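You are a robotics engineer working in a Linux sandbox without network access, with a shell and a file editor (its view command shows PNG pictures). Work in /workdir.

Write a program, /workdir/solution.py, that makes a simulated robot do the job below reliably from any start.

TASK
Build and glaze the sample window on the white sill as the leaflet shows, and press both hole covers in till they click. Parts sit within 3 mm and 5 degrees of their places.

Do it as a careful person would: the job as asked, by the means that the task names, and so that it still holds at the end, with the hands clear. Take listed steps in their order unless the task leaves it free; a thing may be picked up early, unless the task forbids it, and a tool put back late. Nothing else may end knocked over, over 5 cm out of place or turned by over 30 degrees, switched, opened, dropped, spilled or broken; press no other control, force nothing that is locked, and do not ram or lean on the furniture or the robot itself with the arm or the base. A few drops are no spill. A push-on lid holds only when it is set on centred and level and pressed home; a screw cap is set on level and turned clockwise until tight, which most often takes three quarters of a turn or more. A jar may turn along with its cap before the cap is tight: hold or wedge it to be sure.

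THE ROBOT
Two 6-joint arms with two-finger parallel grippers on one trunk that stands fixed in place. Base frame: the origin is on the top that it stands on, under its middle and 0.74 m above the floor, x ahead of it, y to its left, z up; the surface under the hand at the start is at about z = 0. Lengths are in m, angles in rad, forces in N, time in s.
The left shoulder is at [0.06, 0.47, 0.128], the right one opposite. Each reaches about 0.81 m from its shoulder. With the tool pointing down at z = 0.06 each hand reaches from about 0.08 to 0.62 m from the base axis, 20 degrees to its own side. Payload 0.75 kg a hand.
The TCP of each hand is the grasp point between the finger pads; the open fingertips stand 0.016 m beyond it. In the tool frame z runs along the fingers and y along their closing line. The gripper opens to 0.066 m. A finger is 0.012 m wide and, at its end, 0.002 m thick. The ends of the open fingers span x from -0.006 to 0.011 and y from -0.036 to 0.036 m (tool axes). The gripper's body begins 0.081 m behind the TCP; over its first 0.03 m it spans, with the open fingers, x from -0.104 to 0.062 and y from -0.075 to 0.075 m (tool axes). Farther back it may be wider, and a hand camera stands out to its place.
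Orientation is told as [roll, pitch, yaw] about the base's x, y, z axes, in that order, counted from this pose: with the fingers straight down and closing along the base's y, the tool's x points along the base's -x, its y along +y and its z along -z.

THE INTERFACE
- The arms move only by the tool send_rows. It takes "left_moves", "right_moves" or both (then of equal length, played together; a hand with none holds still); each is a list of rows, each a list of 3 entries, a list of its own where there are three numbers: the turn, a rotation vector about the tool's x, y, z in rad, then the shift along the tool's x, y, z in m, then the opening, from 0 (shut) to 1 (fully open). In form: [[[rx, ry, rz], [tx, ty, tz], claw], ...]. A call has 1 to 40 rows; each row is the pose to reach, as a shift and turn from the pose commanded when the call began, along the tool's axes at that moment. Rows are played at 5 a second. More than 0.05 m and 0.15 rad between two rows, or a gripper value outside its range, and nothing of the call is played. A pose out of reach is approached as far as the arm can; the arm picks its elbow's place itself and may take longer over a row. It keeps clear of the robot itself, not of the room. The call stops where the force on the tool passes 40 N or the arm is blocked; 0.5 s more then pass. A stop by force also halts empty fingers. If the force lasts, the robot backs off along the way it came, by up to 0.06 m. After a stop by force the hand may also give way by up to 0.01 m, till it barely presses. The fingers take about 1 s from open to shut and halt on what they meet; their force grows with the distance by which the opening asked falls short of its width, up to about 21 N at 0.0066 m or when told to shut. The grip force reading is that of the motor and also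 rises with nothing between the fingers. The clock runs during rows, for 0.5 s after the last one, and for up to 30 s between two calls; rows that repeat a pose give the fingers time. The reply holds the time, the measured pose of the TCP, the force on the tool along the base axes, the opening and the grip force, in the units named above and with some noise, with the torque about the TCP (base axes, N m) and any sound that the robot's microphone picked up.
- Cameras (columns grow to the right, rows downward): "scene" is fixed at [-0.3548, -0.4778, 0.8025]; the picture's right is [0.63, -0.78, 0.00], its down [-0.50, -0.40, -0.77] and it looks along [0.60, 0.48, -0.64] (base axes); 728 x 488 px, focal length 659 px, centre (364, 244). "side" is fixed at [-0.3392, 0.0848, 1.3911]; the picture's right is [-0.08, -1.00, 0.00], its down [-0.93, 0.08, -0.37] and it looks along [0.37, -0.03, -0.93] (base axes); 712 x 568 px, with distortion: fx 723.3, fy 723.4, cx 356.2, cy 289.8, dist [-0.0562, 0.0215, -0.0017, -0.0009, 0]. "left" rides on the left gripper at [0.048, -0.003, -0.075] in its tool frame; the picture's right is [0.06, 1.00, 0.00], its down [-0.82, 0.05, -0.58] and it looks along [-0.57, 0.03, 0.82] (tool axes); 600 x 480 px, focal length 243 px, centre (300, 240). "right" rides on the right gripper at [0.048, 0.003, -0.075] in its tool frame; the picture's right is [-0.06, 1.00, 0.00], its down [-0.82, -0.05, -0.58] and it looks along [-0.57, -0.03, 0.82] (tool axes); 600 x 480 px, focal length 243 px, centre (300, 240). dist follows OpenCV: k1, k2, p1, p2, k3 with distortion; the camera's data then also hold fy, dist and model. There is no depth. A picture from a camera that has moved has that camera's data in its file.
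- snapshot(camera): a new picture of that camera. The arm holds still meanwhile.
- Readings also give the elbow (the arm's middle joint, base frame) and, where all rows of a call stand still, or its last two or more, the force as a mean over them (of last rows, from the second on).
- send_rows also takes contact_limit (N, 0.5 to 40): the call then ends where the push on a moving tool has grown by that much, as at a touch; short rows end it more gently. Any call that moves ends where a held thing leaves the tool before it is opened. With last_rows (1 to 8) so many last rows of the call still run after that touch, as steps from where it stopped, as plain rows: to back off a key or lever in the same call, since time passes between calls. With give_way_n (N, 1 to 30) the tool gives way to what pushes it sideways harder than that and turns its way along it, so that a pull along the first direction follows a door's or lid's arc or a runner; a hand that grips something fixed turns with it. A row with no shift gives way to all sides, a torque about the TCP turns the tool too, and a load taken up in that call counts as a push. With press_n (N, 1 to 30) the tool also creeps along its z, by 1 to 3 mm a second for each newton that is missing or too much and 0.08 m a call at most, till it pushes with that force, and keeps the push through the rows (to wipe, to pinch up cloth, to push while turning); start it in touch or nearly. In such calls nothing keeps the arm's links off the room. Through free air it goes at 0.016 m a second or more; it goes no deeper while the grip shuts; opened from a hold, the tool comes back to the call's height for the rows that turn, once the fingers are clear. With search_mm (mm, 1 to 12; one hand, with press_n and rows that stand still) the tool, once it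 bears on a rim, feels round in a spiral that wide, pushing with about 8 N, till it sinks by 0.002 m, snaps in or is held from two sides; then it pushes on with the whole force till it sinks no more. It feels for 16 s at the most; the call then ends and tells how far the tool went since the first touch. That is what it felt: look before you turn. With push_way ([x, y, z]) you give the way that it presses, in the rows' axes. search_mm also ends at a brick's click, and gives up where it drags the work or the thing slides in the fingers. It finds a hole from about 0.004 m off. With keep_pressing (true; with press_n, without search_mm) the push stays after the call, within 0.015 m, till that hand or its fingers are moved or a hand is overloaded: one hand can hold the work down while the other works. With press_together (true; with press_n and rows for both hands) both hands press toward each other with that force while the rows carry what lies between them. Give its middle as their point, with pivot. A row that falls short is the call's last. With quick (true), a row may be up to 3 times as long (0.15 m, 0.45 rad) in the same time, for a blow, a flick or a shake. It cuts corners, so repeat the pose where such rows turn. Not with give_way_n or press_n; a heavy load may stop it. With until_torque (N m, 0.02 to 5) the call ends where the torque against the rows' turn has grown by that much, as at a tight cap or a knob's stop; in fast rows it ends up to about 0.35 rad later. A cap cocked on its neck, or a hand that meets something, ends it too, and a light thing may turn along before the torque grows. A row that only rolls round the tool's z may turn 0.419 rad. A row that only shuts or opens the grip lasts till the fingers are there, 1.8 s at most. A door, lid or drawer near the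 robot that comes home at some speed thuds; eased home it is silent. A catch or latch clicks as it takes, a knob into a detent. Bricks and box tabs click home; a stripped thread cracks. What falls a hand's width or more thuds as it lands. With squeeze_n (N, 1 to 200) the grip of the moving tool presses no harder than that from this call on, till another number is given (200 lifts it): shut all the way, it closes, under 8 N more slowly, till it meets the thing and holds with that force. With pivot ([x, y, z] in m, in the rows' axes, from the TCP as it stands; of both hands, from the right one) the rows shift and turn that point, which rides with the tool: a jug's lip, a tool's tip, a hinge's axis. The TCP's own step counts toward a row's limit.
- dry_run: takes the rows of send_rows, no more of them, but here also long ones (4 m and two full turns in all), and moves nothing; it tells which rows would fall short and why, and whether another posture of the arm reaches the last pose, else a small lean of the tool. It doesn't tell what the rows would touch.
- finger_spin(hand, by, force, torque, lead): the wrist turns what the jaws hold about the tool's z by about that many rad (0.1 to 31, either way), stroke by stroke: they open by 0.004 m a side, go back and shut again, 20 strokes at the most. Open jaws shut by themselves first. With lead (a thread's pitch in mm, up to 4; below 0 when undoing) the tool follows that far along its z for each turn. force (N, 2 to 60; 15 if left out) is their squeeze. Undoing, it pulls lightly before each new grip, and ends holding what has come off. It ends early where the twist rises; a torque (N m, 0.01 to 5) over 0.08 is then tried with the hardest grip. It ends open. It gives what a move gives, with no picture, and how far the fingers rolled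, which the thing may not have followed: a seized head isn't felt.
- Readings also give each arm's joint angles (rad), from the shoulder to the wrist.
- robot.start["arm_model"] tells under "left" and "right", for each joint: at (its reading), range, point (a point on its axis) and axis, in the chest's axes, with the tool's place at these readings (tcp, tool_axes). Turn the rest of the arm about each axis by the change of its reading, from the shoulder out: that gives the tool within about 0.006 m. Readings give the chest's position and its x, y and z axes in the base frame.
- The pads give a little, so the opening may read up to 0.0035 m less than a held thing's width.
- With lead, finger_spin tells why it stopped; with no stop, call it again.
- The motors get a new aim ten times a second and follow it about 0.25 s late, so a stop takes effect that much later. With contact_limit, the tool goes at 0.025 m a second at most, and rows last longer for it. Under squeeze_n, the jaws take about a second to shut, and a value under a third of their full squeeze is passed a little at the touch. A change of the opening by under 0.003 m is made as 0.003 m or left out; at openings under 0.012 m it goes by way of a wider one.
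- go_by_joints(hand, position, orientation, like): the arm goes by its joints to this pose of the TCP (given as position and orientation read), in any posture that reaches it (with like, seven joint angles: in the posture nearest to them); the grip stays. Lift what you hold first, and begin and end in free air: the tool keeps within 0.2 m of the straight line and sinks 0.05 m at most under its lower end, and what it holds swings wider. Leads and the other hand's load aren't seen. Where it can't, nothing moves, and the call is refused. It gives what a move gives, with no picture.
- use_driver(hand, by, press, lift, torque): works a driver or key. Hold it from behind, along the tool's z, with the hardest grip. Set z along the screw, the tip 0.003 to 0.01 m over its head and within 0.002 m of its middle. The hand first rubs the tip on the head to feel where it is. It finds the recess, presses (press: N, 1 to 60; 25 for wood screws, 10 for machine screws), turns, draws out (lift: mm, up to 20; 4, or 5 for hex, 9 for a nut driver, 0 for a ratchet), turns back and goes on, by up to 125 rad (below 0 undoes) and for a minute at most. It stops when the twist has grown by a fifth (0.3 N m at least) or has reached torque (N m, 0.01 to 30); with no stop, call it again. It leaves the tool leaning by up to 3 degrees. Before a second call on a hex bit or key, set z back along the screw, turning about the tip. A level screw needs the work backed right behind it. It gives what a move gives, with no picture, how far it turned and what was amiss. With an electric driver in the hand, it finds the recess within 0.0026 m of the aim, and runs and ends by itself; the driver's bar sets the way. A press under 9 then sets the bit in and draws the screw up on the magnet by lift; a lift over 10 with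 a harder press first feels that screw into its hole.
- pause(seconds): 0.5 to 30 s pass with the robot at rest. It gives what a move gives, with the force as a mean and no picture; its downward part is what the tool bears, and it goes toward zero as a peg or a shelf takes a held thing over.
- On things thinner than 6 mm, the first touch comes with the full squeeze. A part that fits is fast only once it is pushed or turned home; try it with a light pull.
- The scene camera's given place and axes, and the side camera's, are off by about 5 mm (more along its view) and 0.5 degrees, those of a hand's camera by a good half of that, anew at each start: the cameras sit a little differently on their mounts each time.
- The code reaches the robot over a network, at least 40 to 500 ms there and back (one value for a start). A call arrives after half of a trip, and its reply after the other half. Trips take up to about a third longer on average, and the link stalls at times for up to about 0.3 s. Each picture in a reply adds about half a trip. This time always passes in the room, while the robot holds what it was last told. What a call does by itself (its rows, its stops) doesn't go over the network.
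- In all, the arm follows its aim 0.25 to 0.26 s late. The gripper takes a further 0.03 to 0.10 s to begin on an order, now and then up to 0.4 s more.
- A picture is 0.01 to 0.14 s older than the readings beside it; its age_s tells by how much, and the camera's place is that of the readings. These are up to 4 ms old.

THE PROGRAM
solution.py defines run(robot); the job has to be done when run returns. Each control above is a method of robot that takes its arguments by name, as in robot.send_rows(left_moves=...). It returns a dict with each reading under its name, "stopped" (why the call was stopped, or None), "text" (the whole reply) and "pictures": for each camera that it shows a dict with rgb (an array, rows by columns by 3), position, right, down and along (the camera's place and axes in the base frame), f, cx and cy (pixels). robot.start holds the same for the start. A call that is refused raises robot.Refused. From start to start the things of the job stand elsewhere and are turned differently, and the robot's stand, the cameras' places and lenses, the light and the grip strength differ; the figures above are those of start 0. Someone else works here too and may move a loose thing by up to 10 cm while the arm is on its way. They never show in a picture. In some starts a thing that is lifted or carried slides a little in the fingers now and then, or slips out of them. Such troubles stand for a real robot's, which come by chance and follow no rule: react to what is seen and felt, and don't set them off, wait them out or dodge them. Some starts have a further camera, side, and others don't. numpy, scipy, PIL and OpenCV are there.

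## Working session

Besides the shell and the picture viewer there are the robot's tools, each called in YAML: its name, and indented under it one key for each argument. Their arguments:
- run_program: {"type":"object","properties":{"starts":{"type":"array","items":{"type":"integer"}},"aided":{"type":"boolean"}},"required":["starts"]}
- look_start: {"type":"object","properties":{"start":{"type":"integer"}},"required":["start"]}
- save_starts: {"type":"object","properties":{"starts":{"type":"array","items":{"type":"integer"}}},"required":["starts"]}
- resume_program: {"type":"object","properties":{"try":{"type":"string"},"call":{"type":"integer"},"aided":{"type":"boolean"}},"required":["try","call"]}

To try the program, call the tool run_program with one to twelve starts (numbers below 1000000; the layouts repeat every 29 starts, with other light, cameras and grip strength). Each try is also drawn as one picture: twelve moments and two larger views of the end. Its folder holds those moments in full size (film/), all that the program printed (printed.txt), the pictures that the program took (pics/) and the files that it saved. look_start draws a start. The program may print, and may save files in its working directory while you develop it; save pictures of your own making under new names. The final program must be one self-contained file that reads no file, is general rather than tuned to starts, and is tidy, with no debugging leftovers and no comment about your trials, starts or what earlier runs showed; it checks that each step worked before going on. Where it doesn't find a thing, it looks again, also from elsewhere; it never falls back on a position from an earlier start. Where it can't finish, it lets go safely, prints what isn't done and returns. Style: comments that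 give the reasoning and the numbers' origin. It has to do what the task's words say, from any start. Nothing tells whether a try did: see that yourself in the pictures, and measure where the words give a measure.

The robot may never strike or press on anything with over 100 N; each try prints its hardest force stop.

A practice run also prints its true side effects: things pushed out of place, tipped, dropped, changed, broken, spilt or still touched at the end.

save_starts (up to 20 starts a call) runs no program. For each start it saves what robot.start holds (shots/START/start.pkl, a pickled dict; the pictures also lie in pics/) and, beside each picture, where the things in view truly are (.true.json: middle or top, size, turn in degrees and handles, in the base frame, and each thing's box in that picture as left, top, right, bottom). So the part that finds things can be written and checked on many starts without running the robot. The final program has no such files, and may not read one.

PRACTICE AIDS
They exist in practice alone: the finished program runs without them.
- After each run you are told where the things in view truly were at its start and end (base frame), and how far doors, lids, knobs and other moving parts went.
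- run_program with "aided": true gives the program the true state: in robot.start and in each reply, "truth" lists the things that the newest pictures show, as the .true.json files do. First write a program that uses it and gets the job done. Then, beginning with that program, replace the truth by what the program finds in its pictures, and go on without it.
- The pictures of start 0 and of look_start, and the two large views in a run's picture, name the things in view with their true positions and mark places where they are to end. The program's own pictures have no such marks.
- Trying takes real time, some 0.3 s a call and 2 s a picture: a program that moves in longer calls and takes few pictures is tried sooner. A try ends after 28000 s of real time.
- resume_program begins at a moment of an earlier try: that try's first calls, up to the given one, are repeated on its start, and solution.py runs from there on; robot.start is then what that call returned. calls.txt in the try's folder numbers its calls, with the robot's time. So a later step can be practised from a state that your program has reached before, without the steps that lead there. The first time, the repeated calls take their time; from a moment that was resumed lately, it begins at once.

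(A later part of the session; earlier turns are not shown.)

View /workdir/v/a.png

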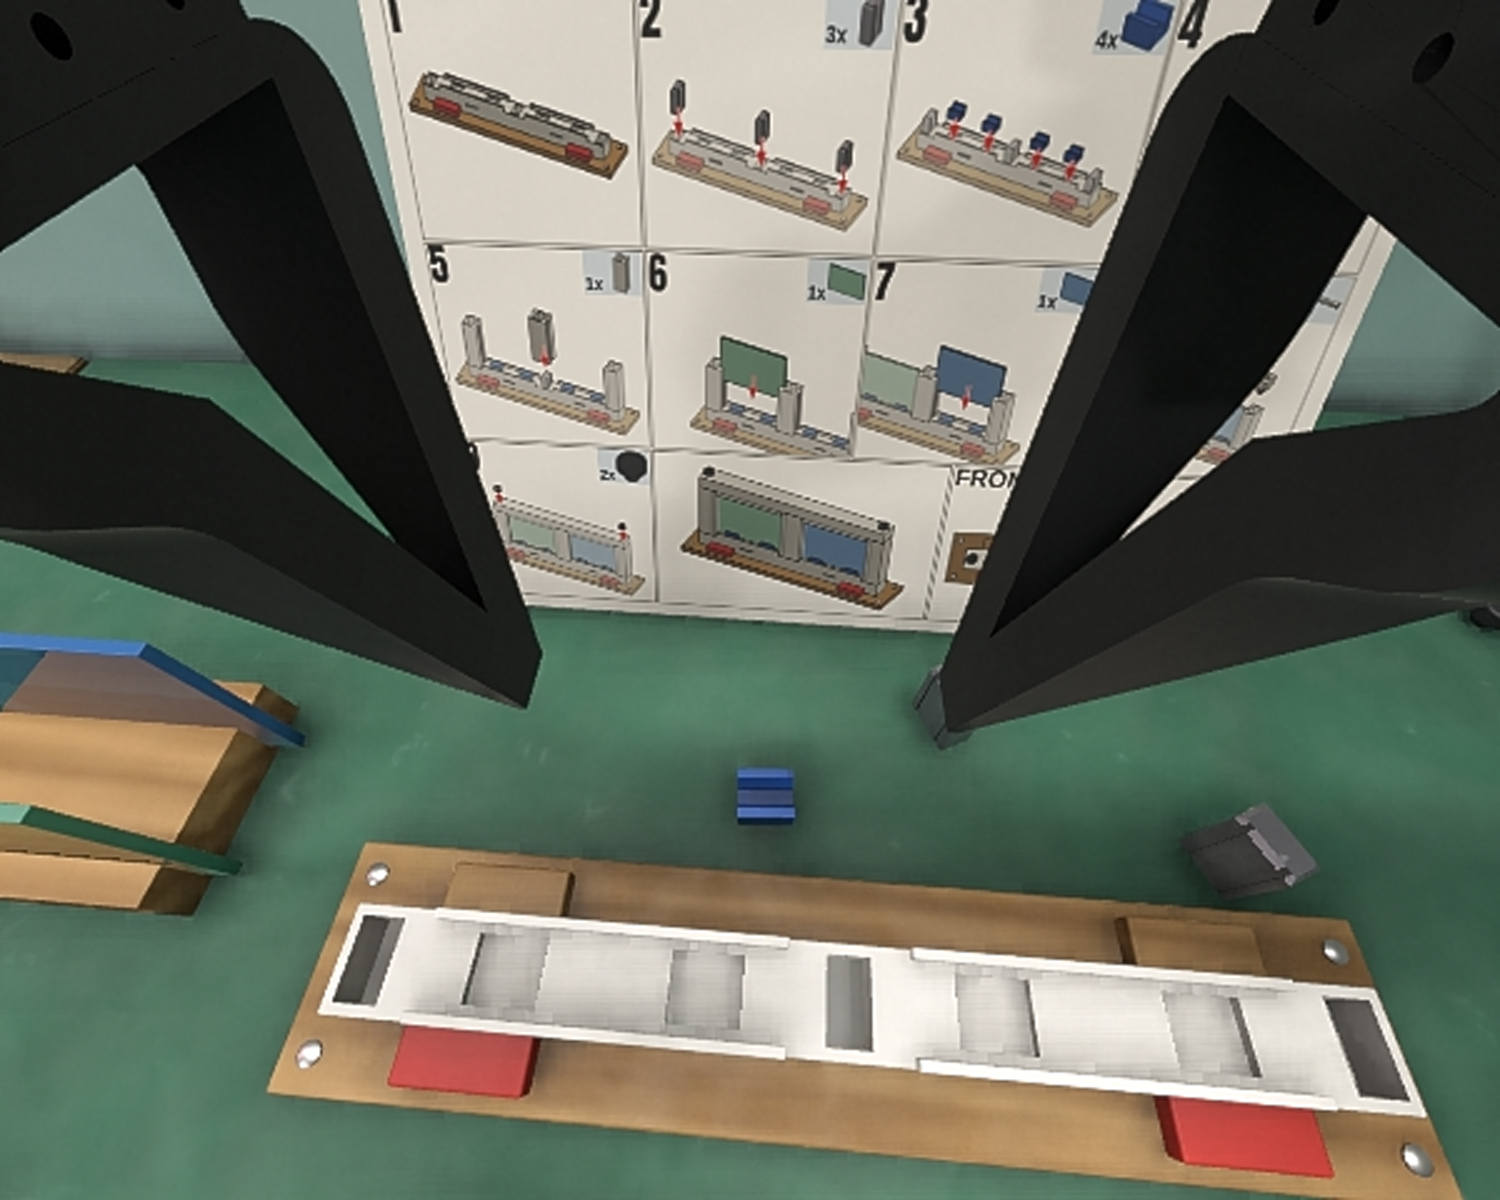

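View /workdir/v/scene_0.png

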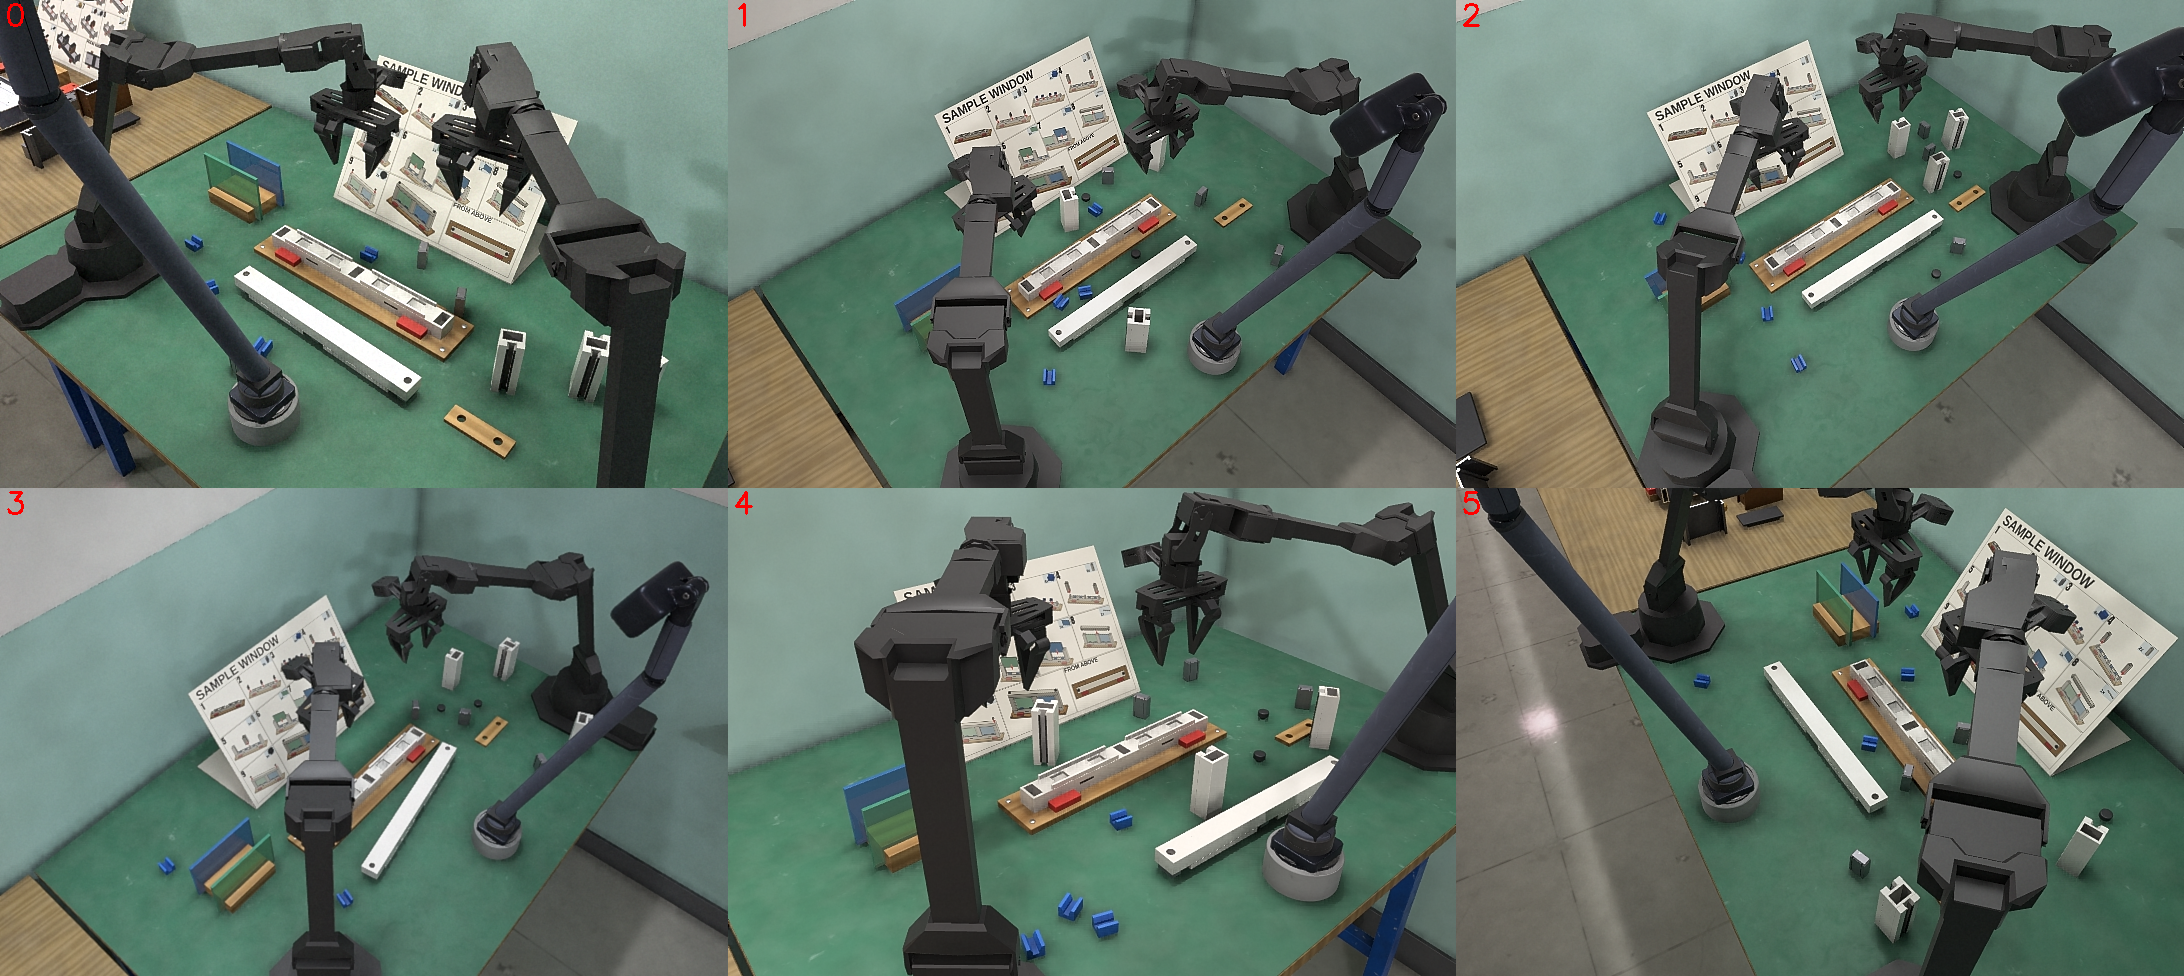

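View /workdir/v/side_0.png

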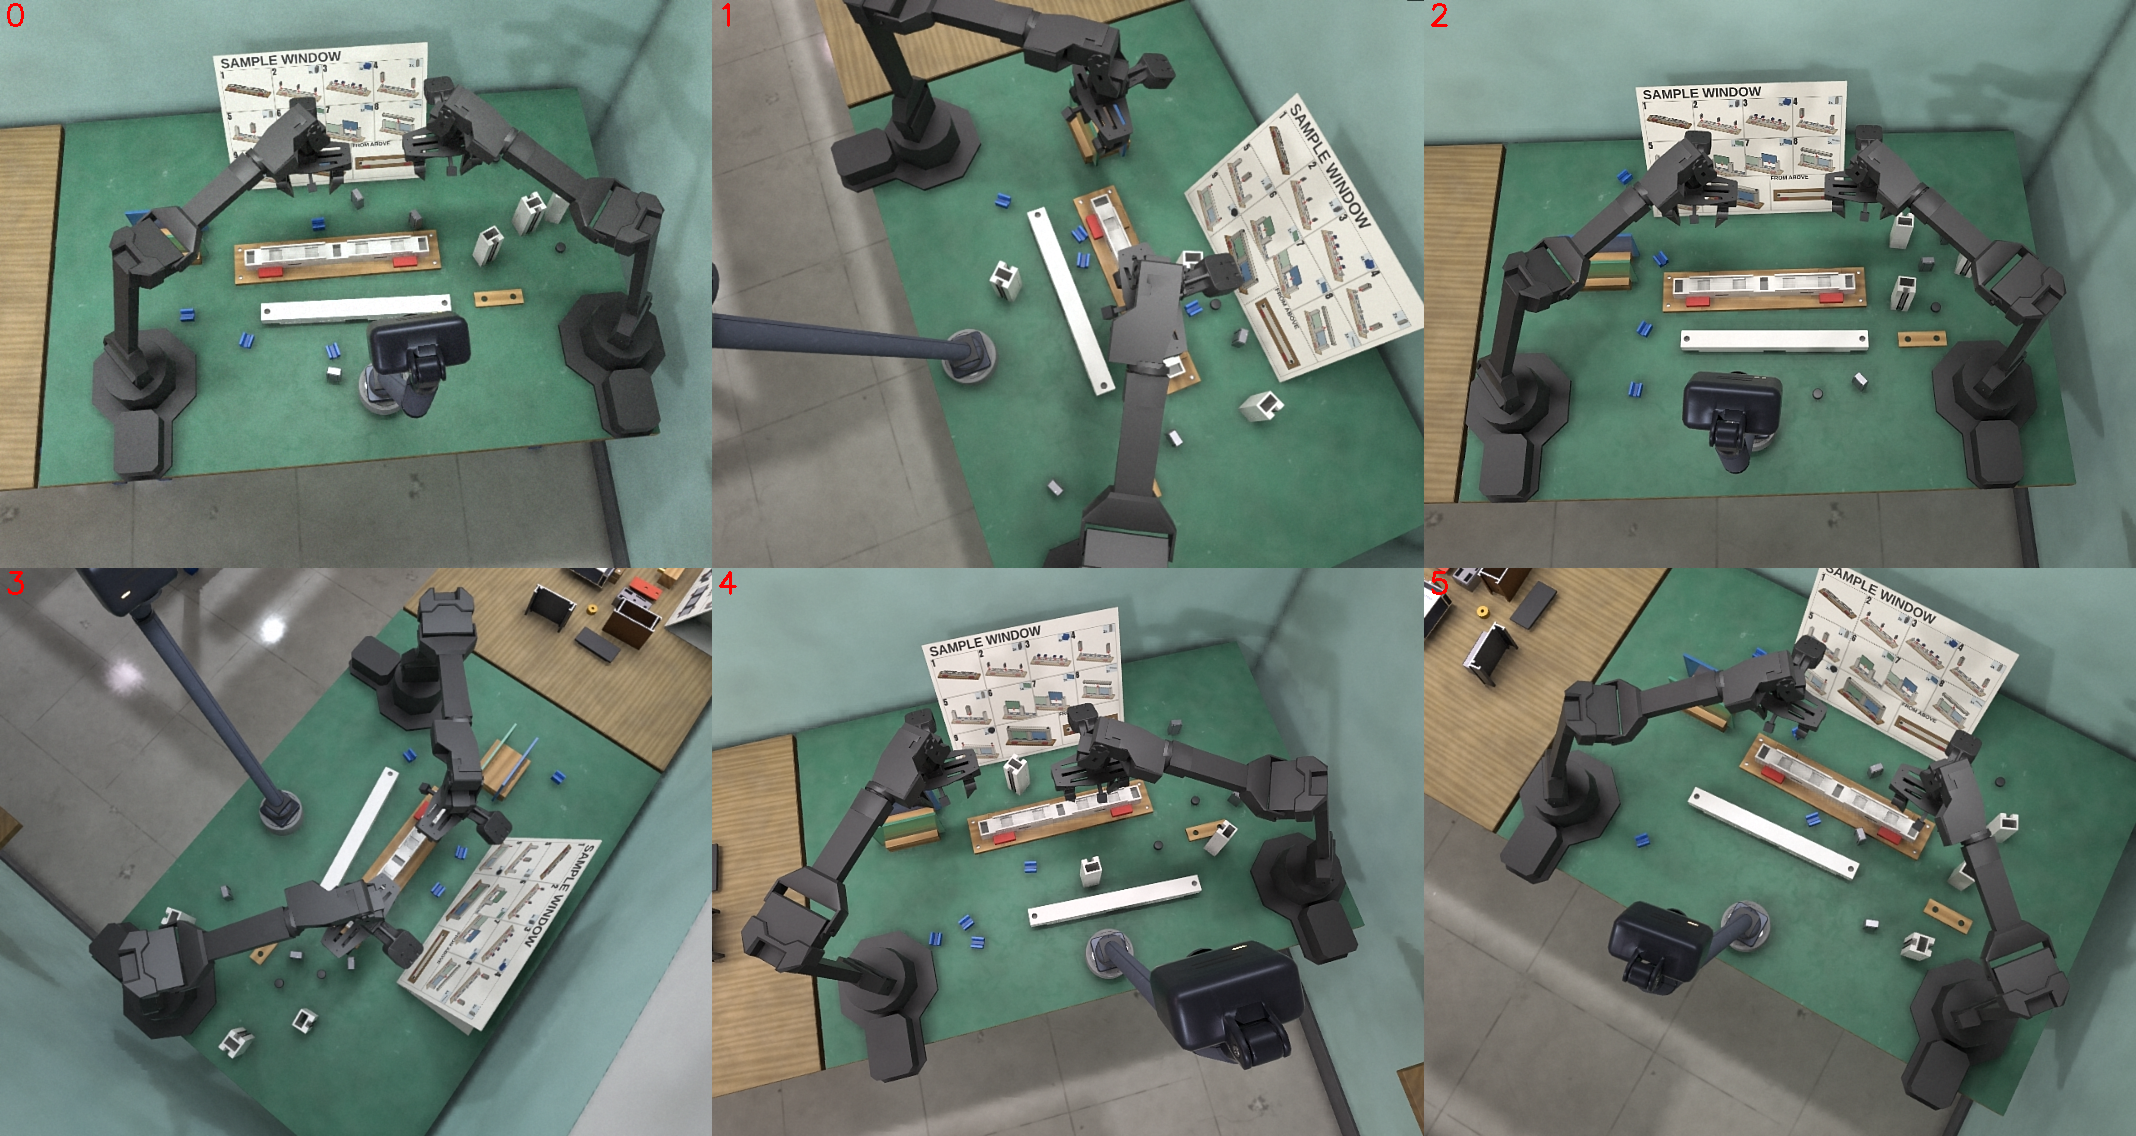

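look_start:
  start: 11

```text
time: 0.0
left_position: [0.3508, 0.0342, 0.2263]
left_orientation: [0.014, 0.009, -0.005]
left_contact_force: [-0.2, 0.6, 0.6]
left_wrist_torque: [0.03, 0.01, 0.0]
left_finger_gap: 0.066
left_gripper_force: 0.1
left_joint angles: [0.983, 0.822, 0.0, 0.274, 0.0, 2.061, 0.976]
left_elbow: [0.2041, 0.253, 0.2891]
right_position: [0.2714, -0.2269, 0.3111]
right_orientation: [-0.01, 0.009, 0.004]
right_contact_force: [0.0, 0.3, 0.5]
right_wrist_torque: [-0.03, 0.01, 0.0]
right_finger_gap: 0.066
right_gripper_force: 0.1
right_joint angles: [0.855, -0.08, 0.0, 1.384, 0.0, 1.852, 0.852]
right_elbow: [0.0829, -0.4431, 0.432]
chest position: [0.0002, 0.0001, 0.128]
chest axes: [[1.0, 0.0, 0.0], [0.0, 1.0, 0.0], [0.0, 0.0, 1.0]]
pictures: runs/003_start11/pics/000_scene.png, runs/003_start11/pics/000_right.png, runs/003_start11/pics/000_left.png, runs/003_start11/pics/000_side.png
```

View /workdir/runs/003_start11/pics/000_scene.png

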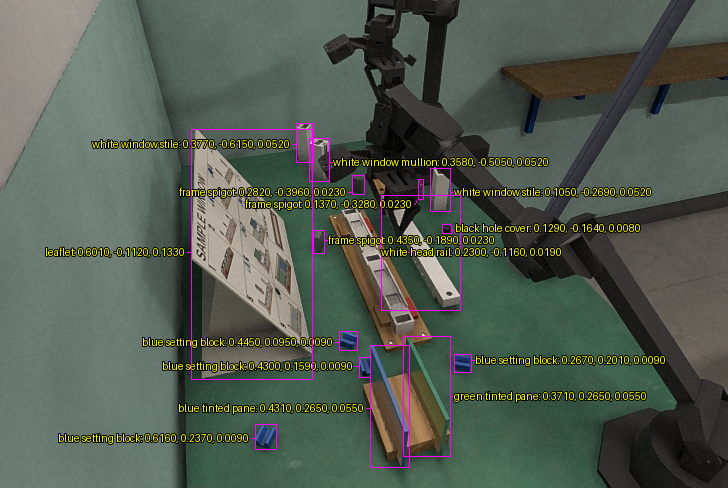

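```bash
cd /workdir; cat > tr.py <<'E'
import pickle,json,glob,numpy as np
def things(s):
    th={}
    for f in glob.glob(f'/workdir/shots/{s}/pics/*.true.json'):
        for t in json.load(open(f))['things']:
            th[(t['name'],tuple(t['centre']))]=t
    return [th[k] for k in sorted(th)]
def start(s): return pickle.load(open(f'/workdir/shots/{s}/start.pkl','rb'))
E
python3 -c "
from tr import *
import cv2
al={}
for s in range(29):
    T=things(s)
    for t in T: al.setdefault(t['name'],[]).append(t['centre']+[t['yaw'],t['tilt']]+t['size'])
    if len(T)!=16: print(s,len(T))
for k,v in al.items():
    v=np.array(v); print(k,len(v),v.min(0),v.max(0))
im=np.full((800,1300,3),255,np.uint8)
col={'black':(0,0,0),'blue s':(255,0,0),'frame':(128,128,128),'white window':(0,0,255),'white head':(0,200,200),'green':(0,255,0),'blue t':(255,200,0),'leaf':(255,0,255)}
for k,v in al.items():
    c=[c for n,c in col.items() if k.startswith(n)][0]
    for p in v: cv2.circle(im,(int(650-p[1]*1000),int(700-p[0]*1000)),4,c,-1)
for y in (-.47,0,.47): cv2.circle(im,(int(650-y*1000),700-(60 if y else 0)),100 if y else 50,(0,0,0),1)
for x in range(0,700,100): cv2.line(im,(0,700-x),(1300,700-x),(200,200,200))
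for y in range(-600,700,100): cv2.line(im,(650-y,0),(650-y,800),(200,200,200))
cv2.imwrite('v/a.png',im)
"
```

```text
black hole cover 58 [-4.50e-02 -5.56e-01  8.00e-03 -1.75e+02  0.00e+00  2.10e-02  2.10e-02
  1.60e-02] [ 5.39e-01 -6.00e-03  8.00e-03  1.77e+02  0.00e+00  2.10e-02  2.10e-02
  1.60e-02]
blue setting block 116 [ 3.60e-02 -6.30e-02  9.00e-03 -1.76e+02  0.00e+00  2.60e-02  2.20e-02
  1.80e-02] [6.16e-01 5.56e-01 9.00e-03 1.80e+02 0.00e+00 2.60e-02 2.20e-02 1.80e-02]
blue tinted pane 29 [ 3.31e-01  2.65e-01  5.50e-02 -9.00e+01  0.00e+00  1.51e-01  6.00e-03
  9.80e-02] [ 4.31e-01  4.15e-01  5.50e-02 -9.00e+01  0.00e+00  1.51e-01  6.00e-03
  9.80e-02]
frame spigot 87 [-1.00e-02 -5.56e-01  2.30e-02 -1.80e+02  0.00e+00  1.60e-02  2.80e-02
  4.60e-02] [5.63e-01 1.25e-01 2.30e-02 1.79e+02 0.00e+00 1.60e-02 2.80e-02 4.60e-02]
green tinted pane 29 [ 2.71e-01  2.65e-01  5.50e-02 -9.00e+01  0.00e+00  1.51e-01  6.00e-03
  9.80e-02] [ 3.71e-01  4.15e-01  5.50e-02 -9.00e+01  0.00e+00  1.51e-01  6.00e-03
  9.80e-02]
leaflet 29 [   0.502   -0.139    0.133 -101.       0.       0.42     0.193    0.265] [  0.617   0.117   0.133 -86.      0.      0.42    0.193   0.265]
white head rail 29 [ 1.07e-01 -1.67e-01  1.90e-02 -9.90e+01  0.00e+00  3.80e-01  3.60e-02
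  3.70e-02] [4.60e-01 1.70e-01 1.90e-02 1.01e+02 0.00e+00 3.80e-01 3.60e-02 3.70e-02]
white window mullion 29 [-6.00e-03 -5.58e-01  5.20e-02 -1.75e+02  0.00e+00  4.10e-02  3.60e-02
  1.04e-01] [5.69e-01 2.00e-01 5.20e-02 1.64e+02 0.00e+00 4.10e-02 3.60e-02 1.04e-01]
white window stile 58 [-8.00e-03 -6.15e-01  5.20e-02 -1.80e+02  0.00e+00  3.20e-02  3.60e-02
  1.04e-01] [5.41e-01 8.00e-02 5.20e-02 1.71e+02 0.00e+00 3.20e-02 3.60e-02 1.04e-01]
```

View /workdir/v/a.png

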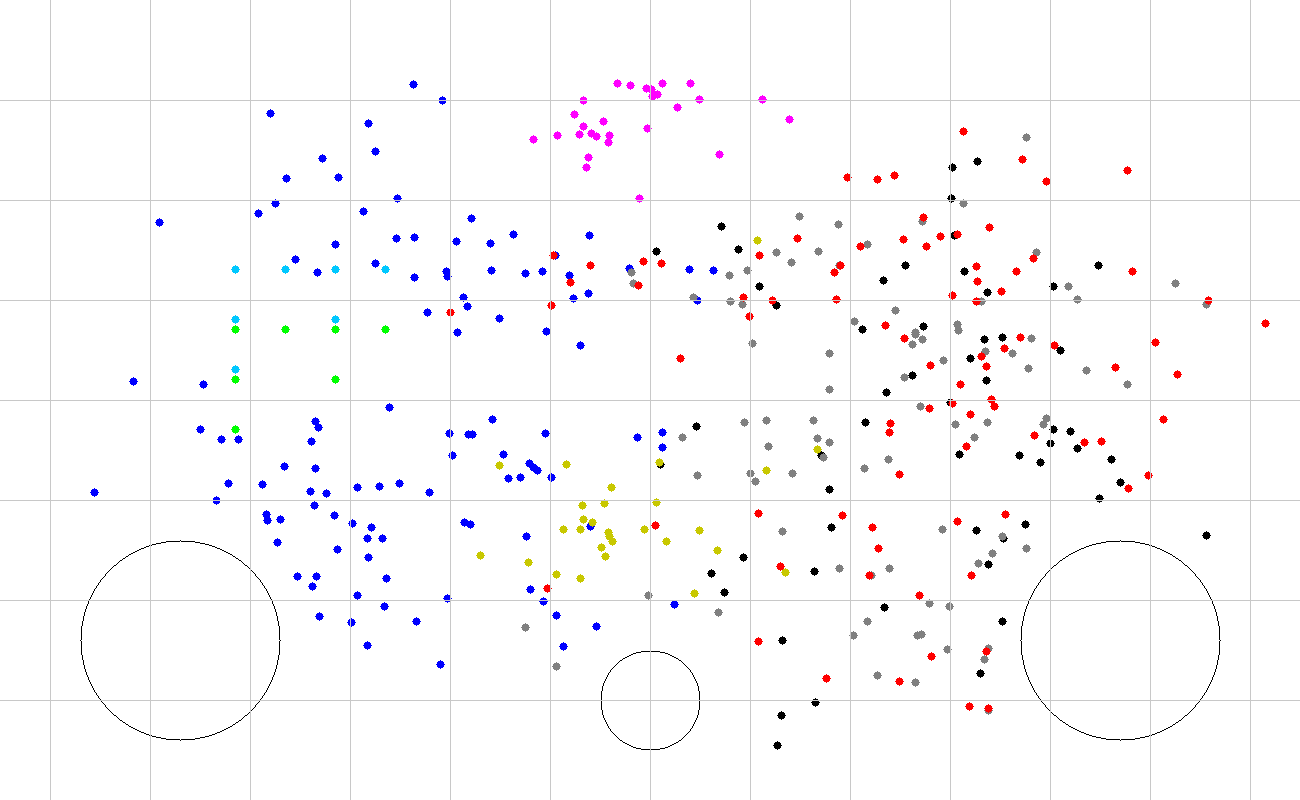

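```bash
cd /workdir; cat > base.py <<'E'
import numpy as np, pickle, time
from scipy.spatial.transform import Rotation as Rot
R0=np.diag([-1.,1.,-1.])
def rpy2R(o): return Rot.from_euler('xyz',o).as_matrix()@R0
def R2rpy(R): return Rot.from_matrix(R@R0.T).as_euler('xyz')
class Rob:
    def __init__(s,robot):
        s.r=robot; s.last=robot.start; s.log=[('start',{},robot.start)]
        s.cmd={h:(np.array(s.last[h+'_position']),rpy2R(s.last[h+'_orientation'])) for h in('left','right')}
        s.grip={'left':1.,'right':1.}
    def call(s,name,**k):
        t=time.time()
        r=getattr(s.r,name)(**k); s.log.append((name,k,r))
        if 'left_position' in r: s.last=r
        return r
    def pose(s,h): return np.array(s.last[h+'_position']),rpy2R(s.last[h+'_orientation'])
    def move(s,h,p,R,grip=None,step=0.03,hold=1,**k):
        p0,Rc=s.cmd[h]; p=np.array(p,float)
        if grip is not None: s.grip[h]=grip
        d=Rc.T@(p-p0); w=Rot.from_matrix(Rc.T@R).as_rotvec()
        n=int(max(1,np.ceil(np.linalg.norm(d)/step),np.ceil(np.linalg.norm(w)/0.12)))
        rows=[[(w*min(1,i/n)).tolist(),(d*min(1,i/n)).tolist(),s.grip[h]] for i in range(1,n+1+hold)]
        r=s.call('send_rows',**{h+'_moves':rows},**k)
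        s.cmd[h]=(p,R)
        pm,Rm=s.pose(h)
        print(h,'cmd',np.round(p,4),'err mm',np.round((pm-p)*1e3,1),'deg',np.round(np.degrees(Rot.from_matrix(Rm@R.T).as_rotvec()),2),'F',r[h+'_contact_force'],r['stopped'],list(r.get('pictures',{})),'t',r['time'])
        return r
    def snap(s,c): return s.call('snapshot',camera=c)
    def save(s): pickle.dump(s.log,open('log.pkl','wb'))
E
cat > e1.py <<'E'
def run(robot):
    s=Rob(robot)
    print([a for a in dir(robot) if not a.startswith('_')])
    print(robot.start.keys())
    try:
        r=s.move('right',[0.3,-0.35,0.28],rpy2R([0,0,0])); print(r['text']); print(r.keys())
        # leaflet
        r=s.move('left',[0.36,0.07,0.24],rpy2R([0,-0.35,0])); r=s.snap('left'); print(r['text'],r.keys())
        for y in (0.17,0.07,-0.03):
            s.move('left',[0.47,y,0.22],rpy2R([0,-0.25,0])); s.snap('left')
            s.move('left',[0.42,y,0.15],rpy2R([0,-0.25,0])); s.snap('left')
        s.move('left',[0.35,0.1,0.2],rpy2R([0,0,0]))
        for y in (0.22,0.14,0.05,-0.03):
            s.move('left',[0.30,y,0.09],rpy2R([0,0,0])); s.snap('left')
        s.move('left',[0.30,0.05,0.16],rpy2R([0,0,0])); s.snap('left')
        s.move('left',[0.30,0.25,0.25],rpy2R([0,0,0])); s.snap('left')
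        s.move('left',[0.39,0.415,0.16],rpy2R([0,0,0])); s.snap('left')
        s.move('right',[0.29,-0.239,0.15],rpy2R([0,0,0])); s.snap('right')
        s.move('right',[0.35,-0.336,0.15],rpy2R([0,0,0])); s.snap('right')
        s.move('right',[0.37,-0.102,0.15],rpy2R([0,0,0]))
        s.move('right',[0.37,-0.102,0.08],rpy2R([0,0,0])); s.snap('right')
        s.move('right',[0.19,-0.13,0.08],rpy2R([0,0,0])); s.snap('right')
        s.move('right',[0.19,-0.13,0.2],rpy2R([0,0,0]))
    finally: s.save()
E
cat base.py e1.py > solution.py
```

```text
(no output)
```

run_program:
  starts: [0]
  aided: true

```text
start 0: the program ran to its end; ended at 52 s after 40 calls; force stops 1, the hardest at 48 N; side effects: none; picture: runs/004_start0/film.png
truly, at the start (base frame, m): frame spigot middle [0.417, 0.017, 0.023], turned -64.0 degrees; white window stile middle [0.268, -0.239, 0.052], turned -155.0 degrees; frame spigot middle [0.034, 0.094, 0.023], turned 165.0 degrees; white window mullion middle [0.334, -0.336, 0.052], turned 20.0 degrees; frame spigot middle [0.357, -0.102, 0.023], turned -64.0 degrees; white window stile middle [0.355, -0.404, 0.052], turned -111.0 degrees; blue setting block middle [0.085, 0.094, 0.009], turned 15.0 degrees; blue setting block middle [0.122, 0.264, 0.009], turned -21.0 degrees; blue setting block middle [0.186, 0.384, 0.009], turned 89.0 degrees; blue setting block middle [0.369, 0.104, 0.009], turned -86.0 degrees; green tinted pane middle [0.321, 0.415, 0.055], turned -90.0 degrees; blue tinted pane middle [0.381, 0.415, 0.055], turned -90.0 degrees; white head rail middle [0.164, 0.041, 0.019], turned -92.0 degrees; black hole cover middle [0.502, -0.301, 0.008], turned 136.0 degrees; black hole cover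 middle [0.271, -0.403, 0.008], turned 27.0 degrees; leaflet middle [0.566, 0.071, 0.133], turned -90.0 degrees
truly, at the end (base frame, m): frame spigot middle [0.417, 0.017, 0.023], turned -64.0 degrees; white window stile middle [0.268, -0.239, 0.052], turned -155.0 degrees; frame spigot middle [0.034, 0.094, 0.023], turned 165.0 degrees; white window mullion middle [0.334, -0.336, 0.052], turned 20.0 degrees; frame spigot middle [0.357, -0.102, 0.023], turned -64.0 degrees; white window stile middle [0.355, -0.404, 0.052], turned -111.0 degrees; blue setting block middle [0.085, 0.094, 0.009], turned 15.0 degrees; blue setting block middle [0.122, 0.264, 0.009], turned -21.0 degrees; blue setting block middle [0.186, 0.384, 0.009], turned 89.0 degrees; blue setting block middle [0.369, 0.104, 0.009], turned -86.0 degrees; green tinted pane middle [0.321, 0.415, 0.055], turned -90.0 degrees; blue tinted pane middle [0.381, 0.415, 0.055], turned -90.0 degrees; white head rail middle [0.164, 0.041, 0.019], turned -92.0 degrees; black hole cover middle [0.502, -0.301, 0.008], turned 136.0 degrees; black hole cover middle [0.271, -0.403, 0.008], turned 27.0 degrees; tongued end channel middle [0.201, 0.906, 0.043], turned -86.0 degrees
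, 11.4, -5.0] None [] t 4.3
taken dict_keys(['stopped', 'text', 'taken', 'truth', 'pictures'])
left cmd [0.47 0.17 0.22] err mm [-2.7  3.1  0.1] deg [-0.39  0.23  0.3 ] F [-10.7, 9.3, -4.9] None [] t 6.8
left cmd [0.42 0.17 0.15] err mm [ 0.4 -0.2 -6.1] deg [0.11 0.8  0.14] F [11.2, -10.2, 1.0] None [] t 8.8
left cmd [0.47 0.07 0.22] err mm [-2.   4.1 -0.8] deg [-0.56  0.11  0.26] F [-9.0, 10.7, -5.0] None [] t 11.2
left cmd [0.42 0.07 0.15] err mm [ -1.9   2.3 -11.9] deg [0.5  0.8  0.01] F [12.0, -15.6, 2.0] None [] t 13.3
left cmd [ 0.47 -0.03  0.22] err mm [-29.2  58.  -37.2] deg [-0.5   0.06  0.16] F [-8.0, 11.8, -3.4] None [] t 15.4
left cmd [ 0.42 -0.03  0.15] err mm [-28.6  56.5 -51. ] deg [ 0.78  0.74 -0.04] F [10.7, -18.3, 1.2] None [] t 17.6
left cmd [0.35 0.1  0.2 ] err mm [-27.9  55.4 -45. ] deg [0.11 0.   0.17] F [8.3, -10.3, -0.1] None [] t 20.2
left cmd [0.3  0.22 0.09] err mm [-23.7  41.6 -28.7] deg [-2.97 -2.02  0.46] F [7.2, -12.3, 15.0] None [] t 22.4
left cmd [0.3  0.14 0.09] err mm [-22.2 117.1 -27.6] deg [-0.92 -1.26 -0.18] F [4.0, -3.8, 3.9] stopped in row 3 (left hand): the force on the tool passed its limit at 48 N (the readings are from after the stop); the commanded pose is now the measured one [] t 24.2
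left cmd [0.3  0.05 0.09] err mm [-24.1 120.8 -25.6] deg [-0.69 -1.26 -0.41] F [-4.7, 7.3, 0.7] None [] t 26.4
left cmd [ 0.3  -0.03  0.09] err mm [-23.2 121.  -24.4] deg [-0.98 -1.32 -0.13] F [-5.7, 9.3, -1.0] None [] t 28.6
left cmd [0.3  0.05 0.16] err mm [-23.7 117.  -29.9] deg [-0.63 -1.32 -0.12] F [6.5, -8.7, -0.5] None [] t 30.9
left cmd [0.3  0.25 0.25] err mm [-25.3 120.1 -31.9] deg [-1.2  -1.2  -0.13] F [5.1, -3.7, 1.5] None [] t 33.9
left cmd [0.39  0.415 0.16 ] err mm [-29.  117.  -34.1] deg [-1.89 -0.69 -0.13] F [-7.9, -2.1, -0.7] None [] t 36.9
right cmd [ 0.29  -0.239  0.15 ] err mm [0.  0.4 2.3] deg [ 0.8  -0.17 -0.11] F [0.6, 0.4, 4.8] None [] t 39.5
right cmd [ 0.35  -0.336  0.15 ] err mm [-0.5  0.6 -3.9] deg [ 0.29  0.69 -0.12] F [2.0, 1.5, -0.8] None [] t 42.1
right cmd [ 0.37  -0.102  0.15 ] err mm [-0.7 -1.4 -1.8] deg [-0.    0.46  0.11] F [-10.1, -11.0, -4.3] None [] t 45.2
right cmd [ 0.37  -0.102  0.08 ] err mm [2.  1.4 3.3] deg [ 0.52  0.11 -0.  ] F [1.4, 2.0, 4.4] None [] t 46.9
right cmd [ 0.19 -0.13  0.08] err mm [ 1.8  0.6 -5.6] deg [-0.69  0.52 -0.11] F [5.7, 10.7, -1.5] None [] t 49.7
right cmd [ 0.19 -0.13  0.2 ] err mm [  0.4  -0.5 -10.1] deg [-1.2   0.69  0.01] F [0.4, 1.4, -6.3] None [] t 52.2
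```

```bash
cd /workdir; ls runs/004_start0 runs/004_start0/*/ | head -80; head -40 runs/004_start0/printed.txt; head -20 runs/004_start0/calls.txt; python3 -c "
import pickle
L=pickle.load(open('runs/004_start0/log.pkl','rb'))
for i in (12,14): print(L[i][0],L[i][2]['text'])
"
```

```text
runs/004_start0:
calls.txt
film
film.png
log.pkl
pics
printed.txt
solution.py

runs/004_start0/film/:
00_0s.png
01_7s.png
02_13s.png
03_13s.png
04_20s.png
05_26s.png
06_34s.png
07_40s.png
08_45s.png
09_45s.png
10_52s.png
11_52s.png

runs/004_start0/pics/:
000_left.json
000_left.png
000_right.json
000_right.png
000_scene.json
000_scene.png
000_side.json
000_side.png
003_left.json
003_left.png
006_left.json
006_left.png
008_left.json
008_left.png
010_left.json
010_left.png
013_left.json
013_left.png
015_left.json
015_left.png
017_left.json
017_left.png
021_left.json
021_left.png
023_left.json
023_left.png
026_left.json
026_left.png
028_left.json
028_left.png
030_left.json
030_left.png
033_left.json
033_left.png
035_left.json
035_left.png
038_right.json
038_right.png
040_right.json
040_right.png
044_right.json
044_right.png
046_right.json
046_right.png
['Refused', 'start']
dict_keys(['stopped', 'text', 'time', 'left_position', 'left_orientation', 'left_contact_force', 'left_wrist_torque', 'left_finger_gap', 'left_gripper_force', 'left_joint angles', 'left_elbow', 'right_position', 'right_orientation', 'right_contact_force', 'right_wrist_torque', 'right_finger_gap', 'right_gripper_force', 'right_joint angles', 'right_elbow', 'chest position', 'chest axes', 'truth', 'pictures', 'arm_model'])
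right cmd [ 0.3  -0.35  0.28] err mm [ 1.7  0.5 -1.3] deg [ 0.4   0.17 -0.12] F [8.6, 4.6, 3.5] None [] t 2.5
time: 2.5
left_position: [0.335, 0.1097, 0.2273]
left_orientation: [0.014, 0.01, -0.006]
left_contact_force: [-3.7, 4.5, -3.1]
left_wrist_torque: [-0.22, -0.17, 0.01]
left_finger_gap: 0.0659
left_gripper_force: 0.0
left_joint angles: [0.92, 0.351, 0.0, 1.093, 0.0, 1.716, 0.913]
left_elbow: [0.1568, 0.343, 0.389]
right_position: [0.3017, -0.3495, 0.2787]
right_orientation: [0.007, 0.003, -0.002]
right_contact_force: [8.6, 4.6, 3.5]
right_wrist_torque: [-0.02, -0.25, -0.01]
right_finger_gap: 0.0659
right_gripper_force: 0.1
right_joint angles: [0.456, -0.283, 0.0, 1.702, 0.009, 1.724, 0.459]
right_elbow: [0.036, -0.482, 0.4329]
right joints allow a turn about the tool's z of: [2.443, -3.491]
chest position: [-0.0, 0.0002, 0.1281]
chest axes: [[1.0, 0.0, 0.0], [0.0, 1.0, 0.0], [0.0, 0.0, 1.0]]
dict_keys(['stopped', 'text', 'time', 'left_position', 'left_orientation', 'left_contact_force', 'left_wrist_torque', 'left_finger_gap', 'left_gripper_force', 'left_joint angles', 'left_elbow', 'right_position', 'right_orientation', 'right_contact_force', 'right_wrist_torque', 'right_finger_gap', 'right_gripper_force', 'right_joint angles', 'right_elbow', "right joints allow a turn about the tool's z of", 'chest position', 'chest axes', 'truth', 'pictures'])
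left cmd [0.36 0.07 0.24] err mm [-2.2  2.3  0.7] deg [0.22 0.34 0.08] F [-7.7, 11.4, -5.0] None [] t 4.3
taken dict_keys(['stopped', 'text', 'taken', 'truth', 'pictures'])
left cmd [0.47 0.17 0.22] err mm [-2.7  3.1  0.1] deg [-0.39  0.23  0.3 ] F [-10.7, 9.3, -4.9] None [] t 6.8
left cmd [0.42 0.17 0.15] err mm [ 0.4 -0.2 -6.1] deg [0.11 0.8  0.14] F [11.2, -10.2, 1.0] None [] t 8.8
left cmd [0.47 0.07 0.22] err mm [-2.   4.1 -0.8] deg [-0.56  0.11  0.26] F [-9.0, 10.7, -5.0] None [] t 11.2
left cmd [0.42 0.07 0.15] err mm [ -1.9   2.3 -11.9] deg [0.5  0.8  0.01] F [12.0, -15.6, 2.0] None [] t 13.3
left cmd [ 0.47 -0.03  0.22] err mm [-29.2  58.  -37.2] deg [-0.5   0.06  0.16] F [-8.0, 11.8, -3.4] None [] t 15.4
left cmd [ 0.42 -0.03  0.15] err mm [-28.6  56.5 -51. ] deg [ 0.78  0.74 -0.04] F [10.7, -18.3, 1.2] None [] t 17.6
left cmd [0.35 0.1  0.2 ] err mm [-27.9  55.4 -45. ] deg [0.11 0.   0.17] F [8.3, -10.3, -0.1] None [] t 20.2
left cmd [0.3  0.22 0.09] err mm [-23.7  41.6 -28.7] deg [-2.97 -2.02  0.46] F [7.2, -12.3, 15.0] None [] t 22.4
left cmd [0.3  0.14 0.09] err mm [-22.2 117.1 -27.6] deg [-0.92 -1.26 -0.18] F [4.0, -3.8, 3.9] stopped in row 3 (left hand): the force on the tool passed its limit at 48 N (the readings are from after the stop); the commanded pose is now the measured one [] t 24.2
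left cmd [0.3  0.05 0.09] err mm [-24.1 120.8 -25.6] deg [-0.69 -1.26 -0.41] F [-4.7, 7.3, 0.7] None [] t 26.4
left cmd [ 0.3  -0.03  0.09] err mm [-23.2 121.  -24.4] deg [-0.98 -1.32 -0.13] F [-5.7, 9.3, -1.0] None [] t 28.6
left cmd [0.3  0.05 0.16] err mm [-23.7 117.  -29.9] deg [-0.63 -1.32 -0.12] F [6.5, -8.7, -0.5] None [] t 30.9
left cmd [0.3  0.25 0.25] err mm [-25.3 120.1 -31.9] deg [-1.2  -1.2  -0.13] F [5.1, -3.7, 1.5] None [] t 33.9
left cmd [0.39  0.415 0.16 ] err mm [-29.  117.  -34.1] deg [-1.89 -0.69 -0.13] F [-7.9, -2.1, -0.7] None [] t 36.9
1 2.5 s send_rows
2 4.3 s send_rows
3 4.6 s snapshot
4 6.8 s send_rows
5 7.0 s snapshot
6 8.8 s send_rows
7 9.1 s snapshot
8 11.2 s send_rows
9 11.5 s snapshot
10 13.3 s send_rows
11 13.6 s snapshot
12 15.4 s send_rows
13 15.7 s snapshot
14 17.6 s send_rows
15 17.9 s snapshot
16 20.2 s send_rows
17 22.4 s send_rows
18 22.8 s snapshot
19 24.2 s send_rows
20 24.5 s snapshot
send_rows time: 15.4
left_position: [0.4408, 0.028, 0.1828]
left_orientation: [-0.009, -0.249, 0.005]
left_contact_force: [-8.0, 11.8, -3.4]
left_wrist_torque: [-0.24, -0.08, -0.08]
left_finger_gap: 0.0659
left_gripper_force: 0.0
left_joint angles: [0.925, 0.887, 0.0, 0.328, -0.197, 1.765, 0.876]
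left_elbow: [0.2221, 0.254, 0.272]
left hand out of reach, approached as far as the arm can: row 3 (row 3: the arm is stretched; short by 0.018 m and 0.0 rad)
right_position: [0.3003, -0.3502, 0.2781]
right_orientation: [0.007, 0.007, -0.002]
right_contact_force: [3.5, 2.7, 1.7]
right_wrist_torque: [-0.03, -0.12, -0.04]
right_finger_gap: 0.0659
right_gripper_force: 0.1
right_joint angles: [0.456, -0.286, 0.0, 1.705, 0.01, 1.726, 0.457]
right_elbow: [0.0353, -0.4821, 0.4329]
left joints allow a turn about the tool's z of: [3.84, -2.094]
chest position: [-0.0, 0.0002, 0.1281]
chest axes: [[1.0, 0.0, 0.0], [0.0, 1.0, 0.0], [0.0, 0.0, 1.0]]
send_rows time: 17.6
left_position: [0.3914, 0.0265, 0.099]
left_orientation: [0.014, -0.237, -0.004]
left_contact_force: [10.7, -18.3, 1.2]
left_wrist_torque: [0.17, 0.26, 0.05]
left_finger_gap: 0.0659
left_gripper_force: 0.0
left_joint angles: [1.004, 0.661, 0.0, 1.026, -0.211, 1.34, 1.038]
left_elbow: [0.184, 0.2751, 0.3279]
right_position: [0.3002, -0.3503, 0.2781]
right_orientation: [0.007, 0.007, -0.002]
right_contact_force: [4.5, 2.8, 2.1]
right_wrist_torque: [-0.01, -0.09, -0.03]
right_finger_gap: 0.0659
right_gripper_force: 0.1
right_joint angles: [0.456, -0.286, 0.0, 1.707, 0.01, 1.726, 0.457]
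right_elbow: [0.0353, -0.4821, 0.4329]
left joints allow a turn about the tool's z of: [4.014, -1.92]
chest position: [-0.0, 0.0002, 0.1281]
chest axes: [[1.0, 0.0, 0.0], [0.0, 1.0, 0.0], [0.0, 0.0, 1.0]]
```

View /workdir/runs/004_start0/film.png

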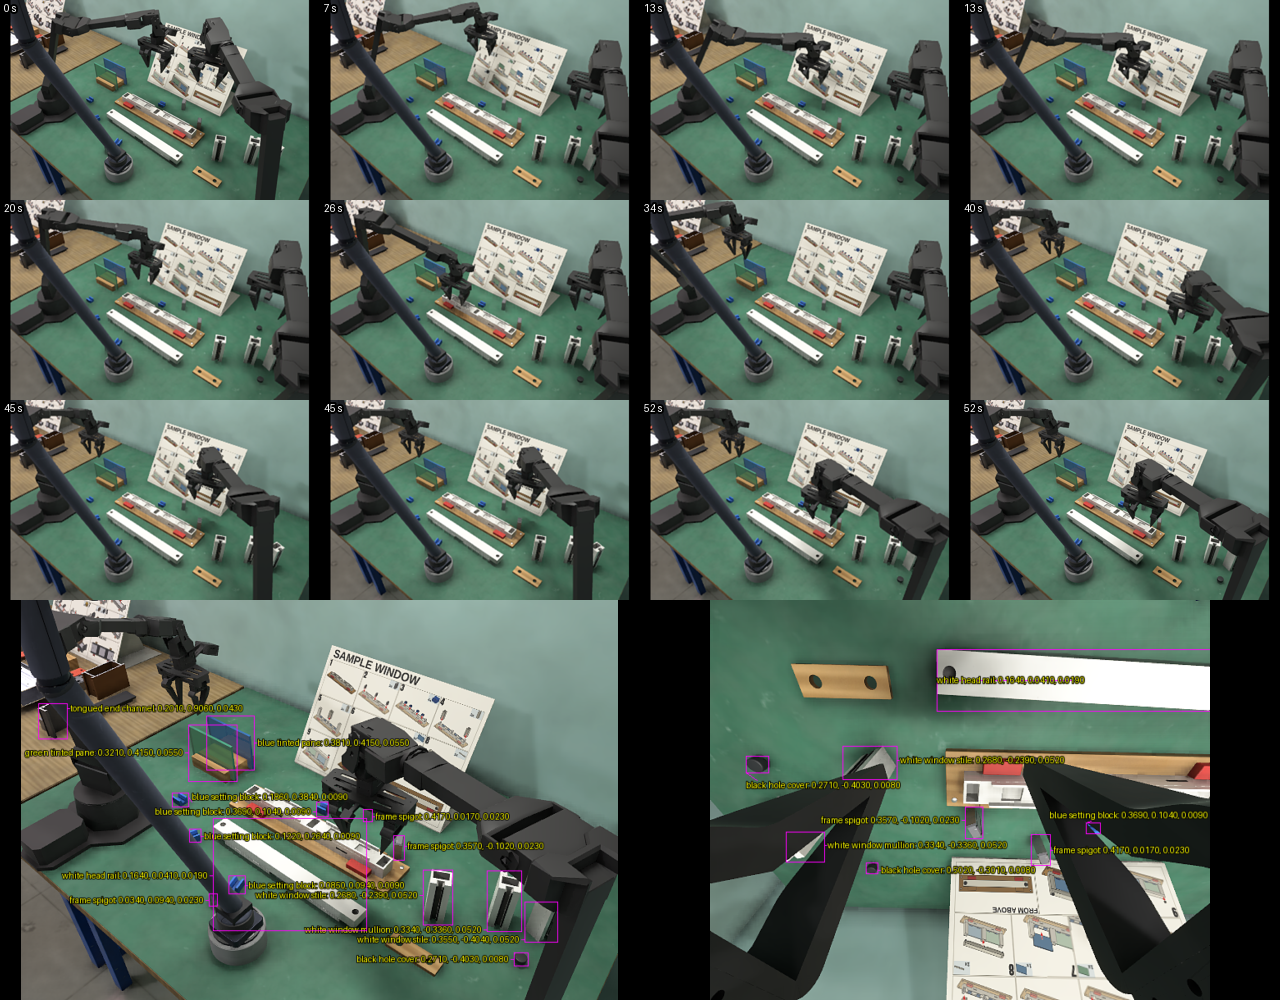

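```bash
cd /workdir; cat > mon.py <<'E'
import sys,cv2,numpy as np
def mon(files,out='/workdir/v/a.png',cols=3,scale=1,rot=False,crop=None):
    ims=[]
    for f in files:
        i=cv2.imread(f) if isinstance(f,str) else f.copy()
        if crop: i=i[crop[1]:crop[3],crop[0]:crop[2]]
        if rot: i=cv2.rotate(i,cv2.ROTATE_180)
        if scale!=1: i=cv2.resize(i,None,fx=scale,fy=scale,interpolation=cv2.INTER_CUBIC if scale>1 else cv2.INTER_AREA)
        if isinstance(f,str): cv2.putText(i,f.split('/')[-1][:-4],(3,14),0,.5,(0,255,255),1)
        ims.append(i)
    H=max(i.shape[0] for i in ims);W=max(i.shape[1] for i in ims)
    ims=[cv2.copyMakeBorder(i,0,H-i.shape[0],0,W-i.shape[1],0) for i in ims]
    cols=min(cols,len(ims))
    while len(ims)%cols: ims.append(ims[0]*0)
    cv2.imwrite(out,np.vstack([np.hstack(ims[i:i+cols]) for i in range(0,len(ims),cols)]))
E
python3 -c "
from mon import *
p='runs/004_start0/pics/'
mon([p+x+'_left.png' for x in ('006','008','010','013')],cols=2,scale=1.5,rot=True)
mon([p+x+'.png' for x in ('026_left','028_left','030_left','038_right','040_right','044_right')],out='v/b.png',cols=3,scale=1,rot=True)
"
```

```text
(no output)
```

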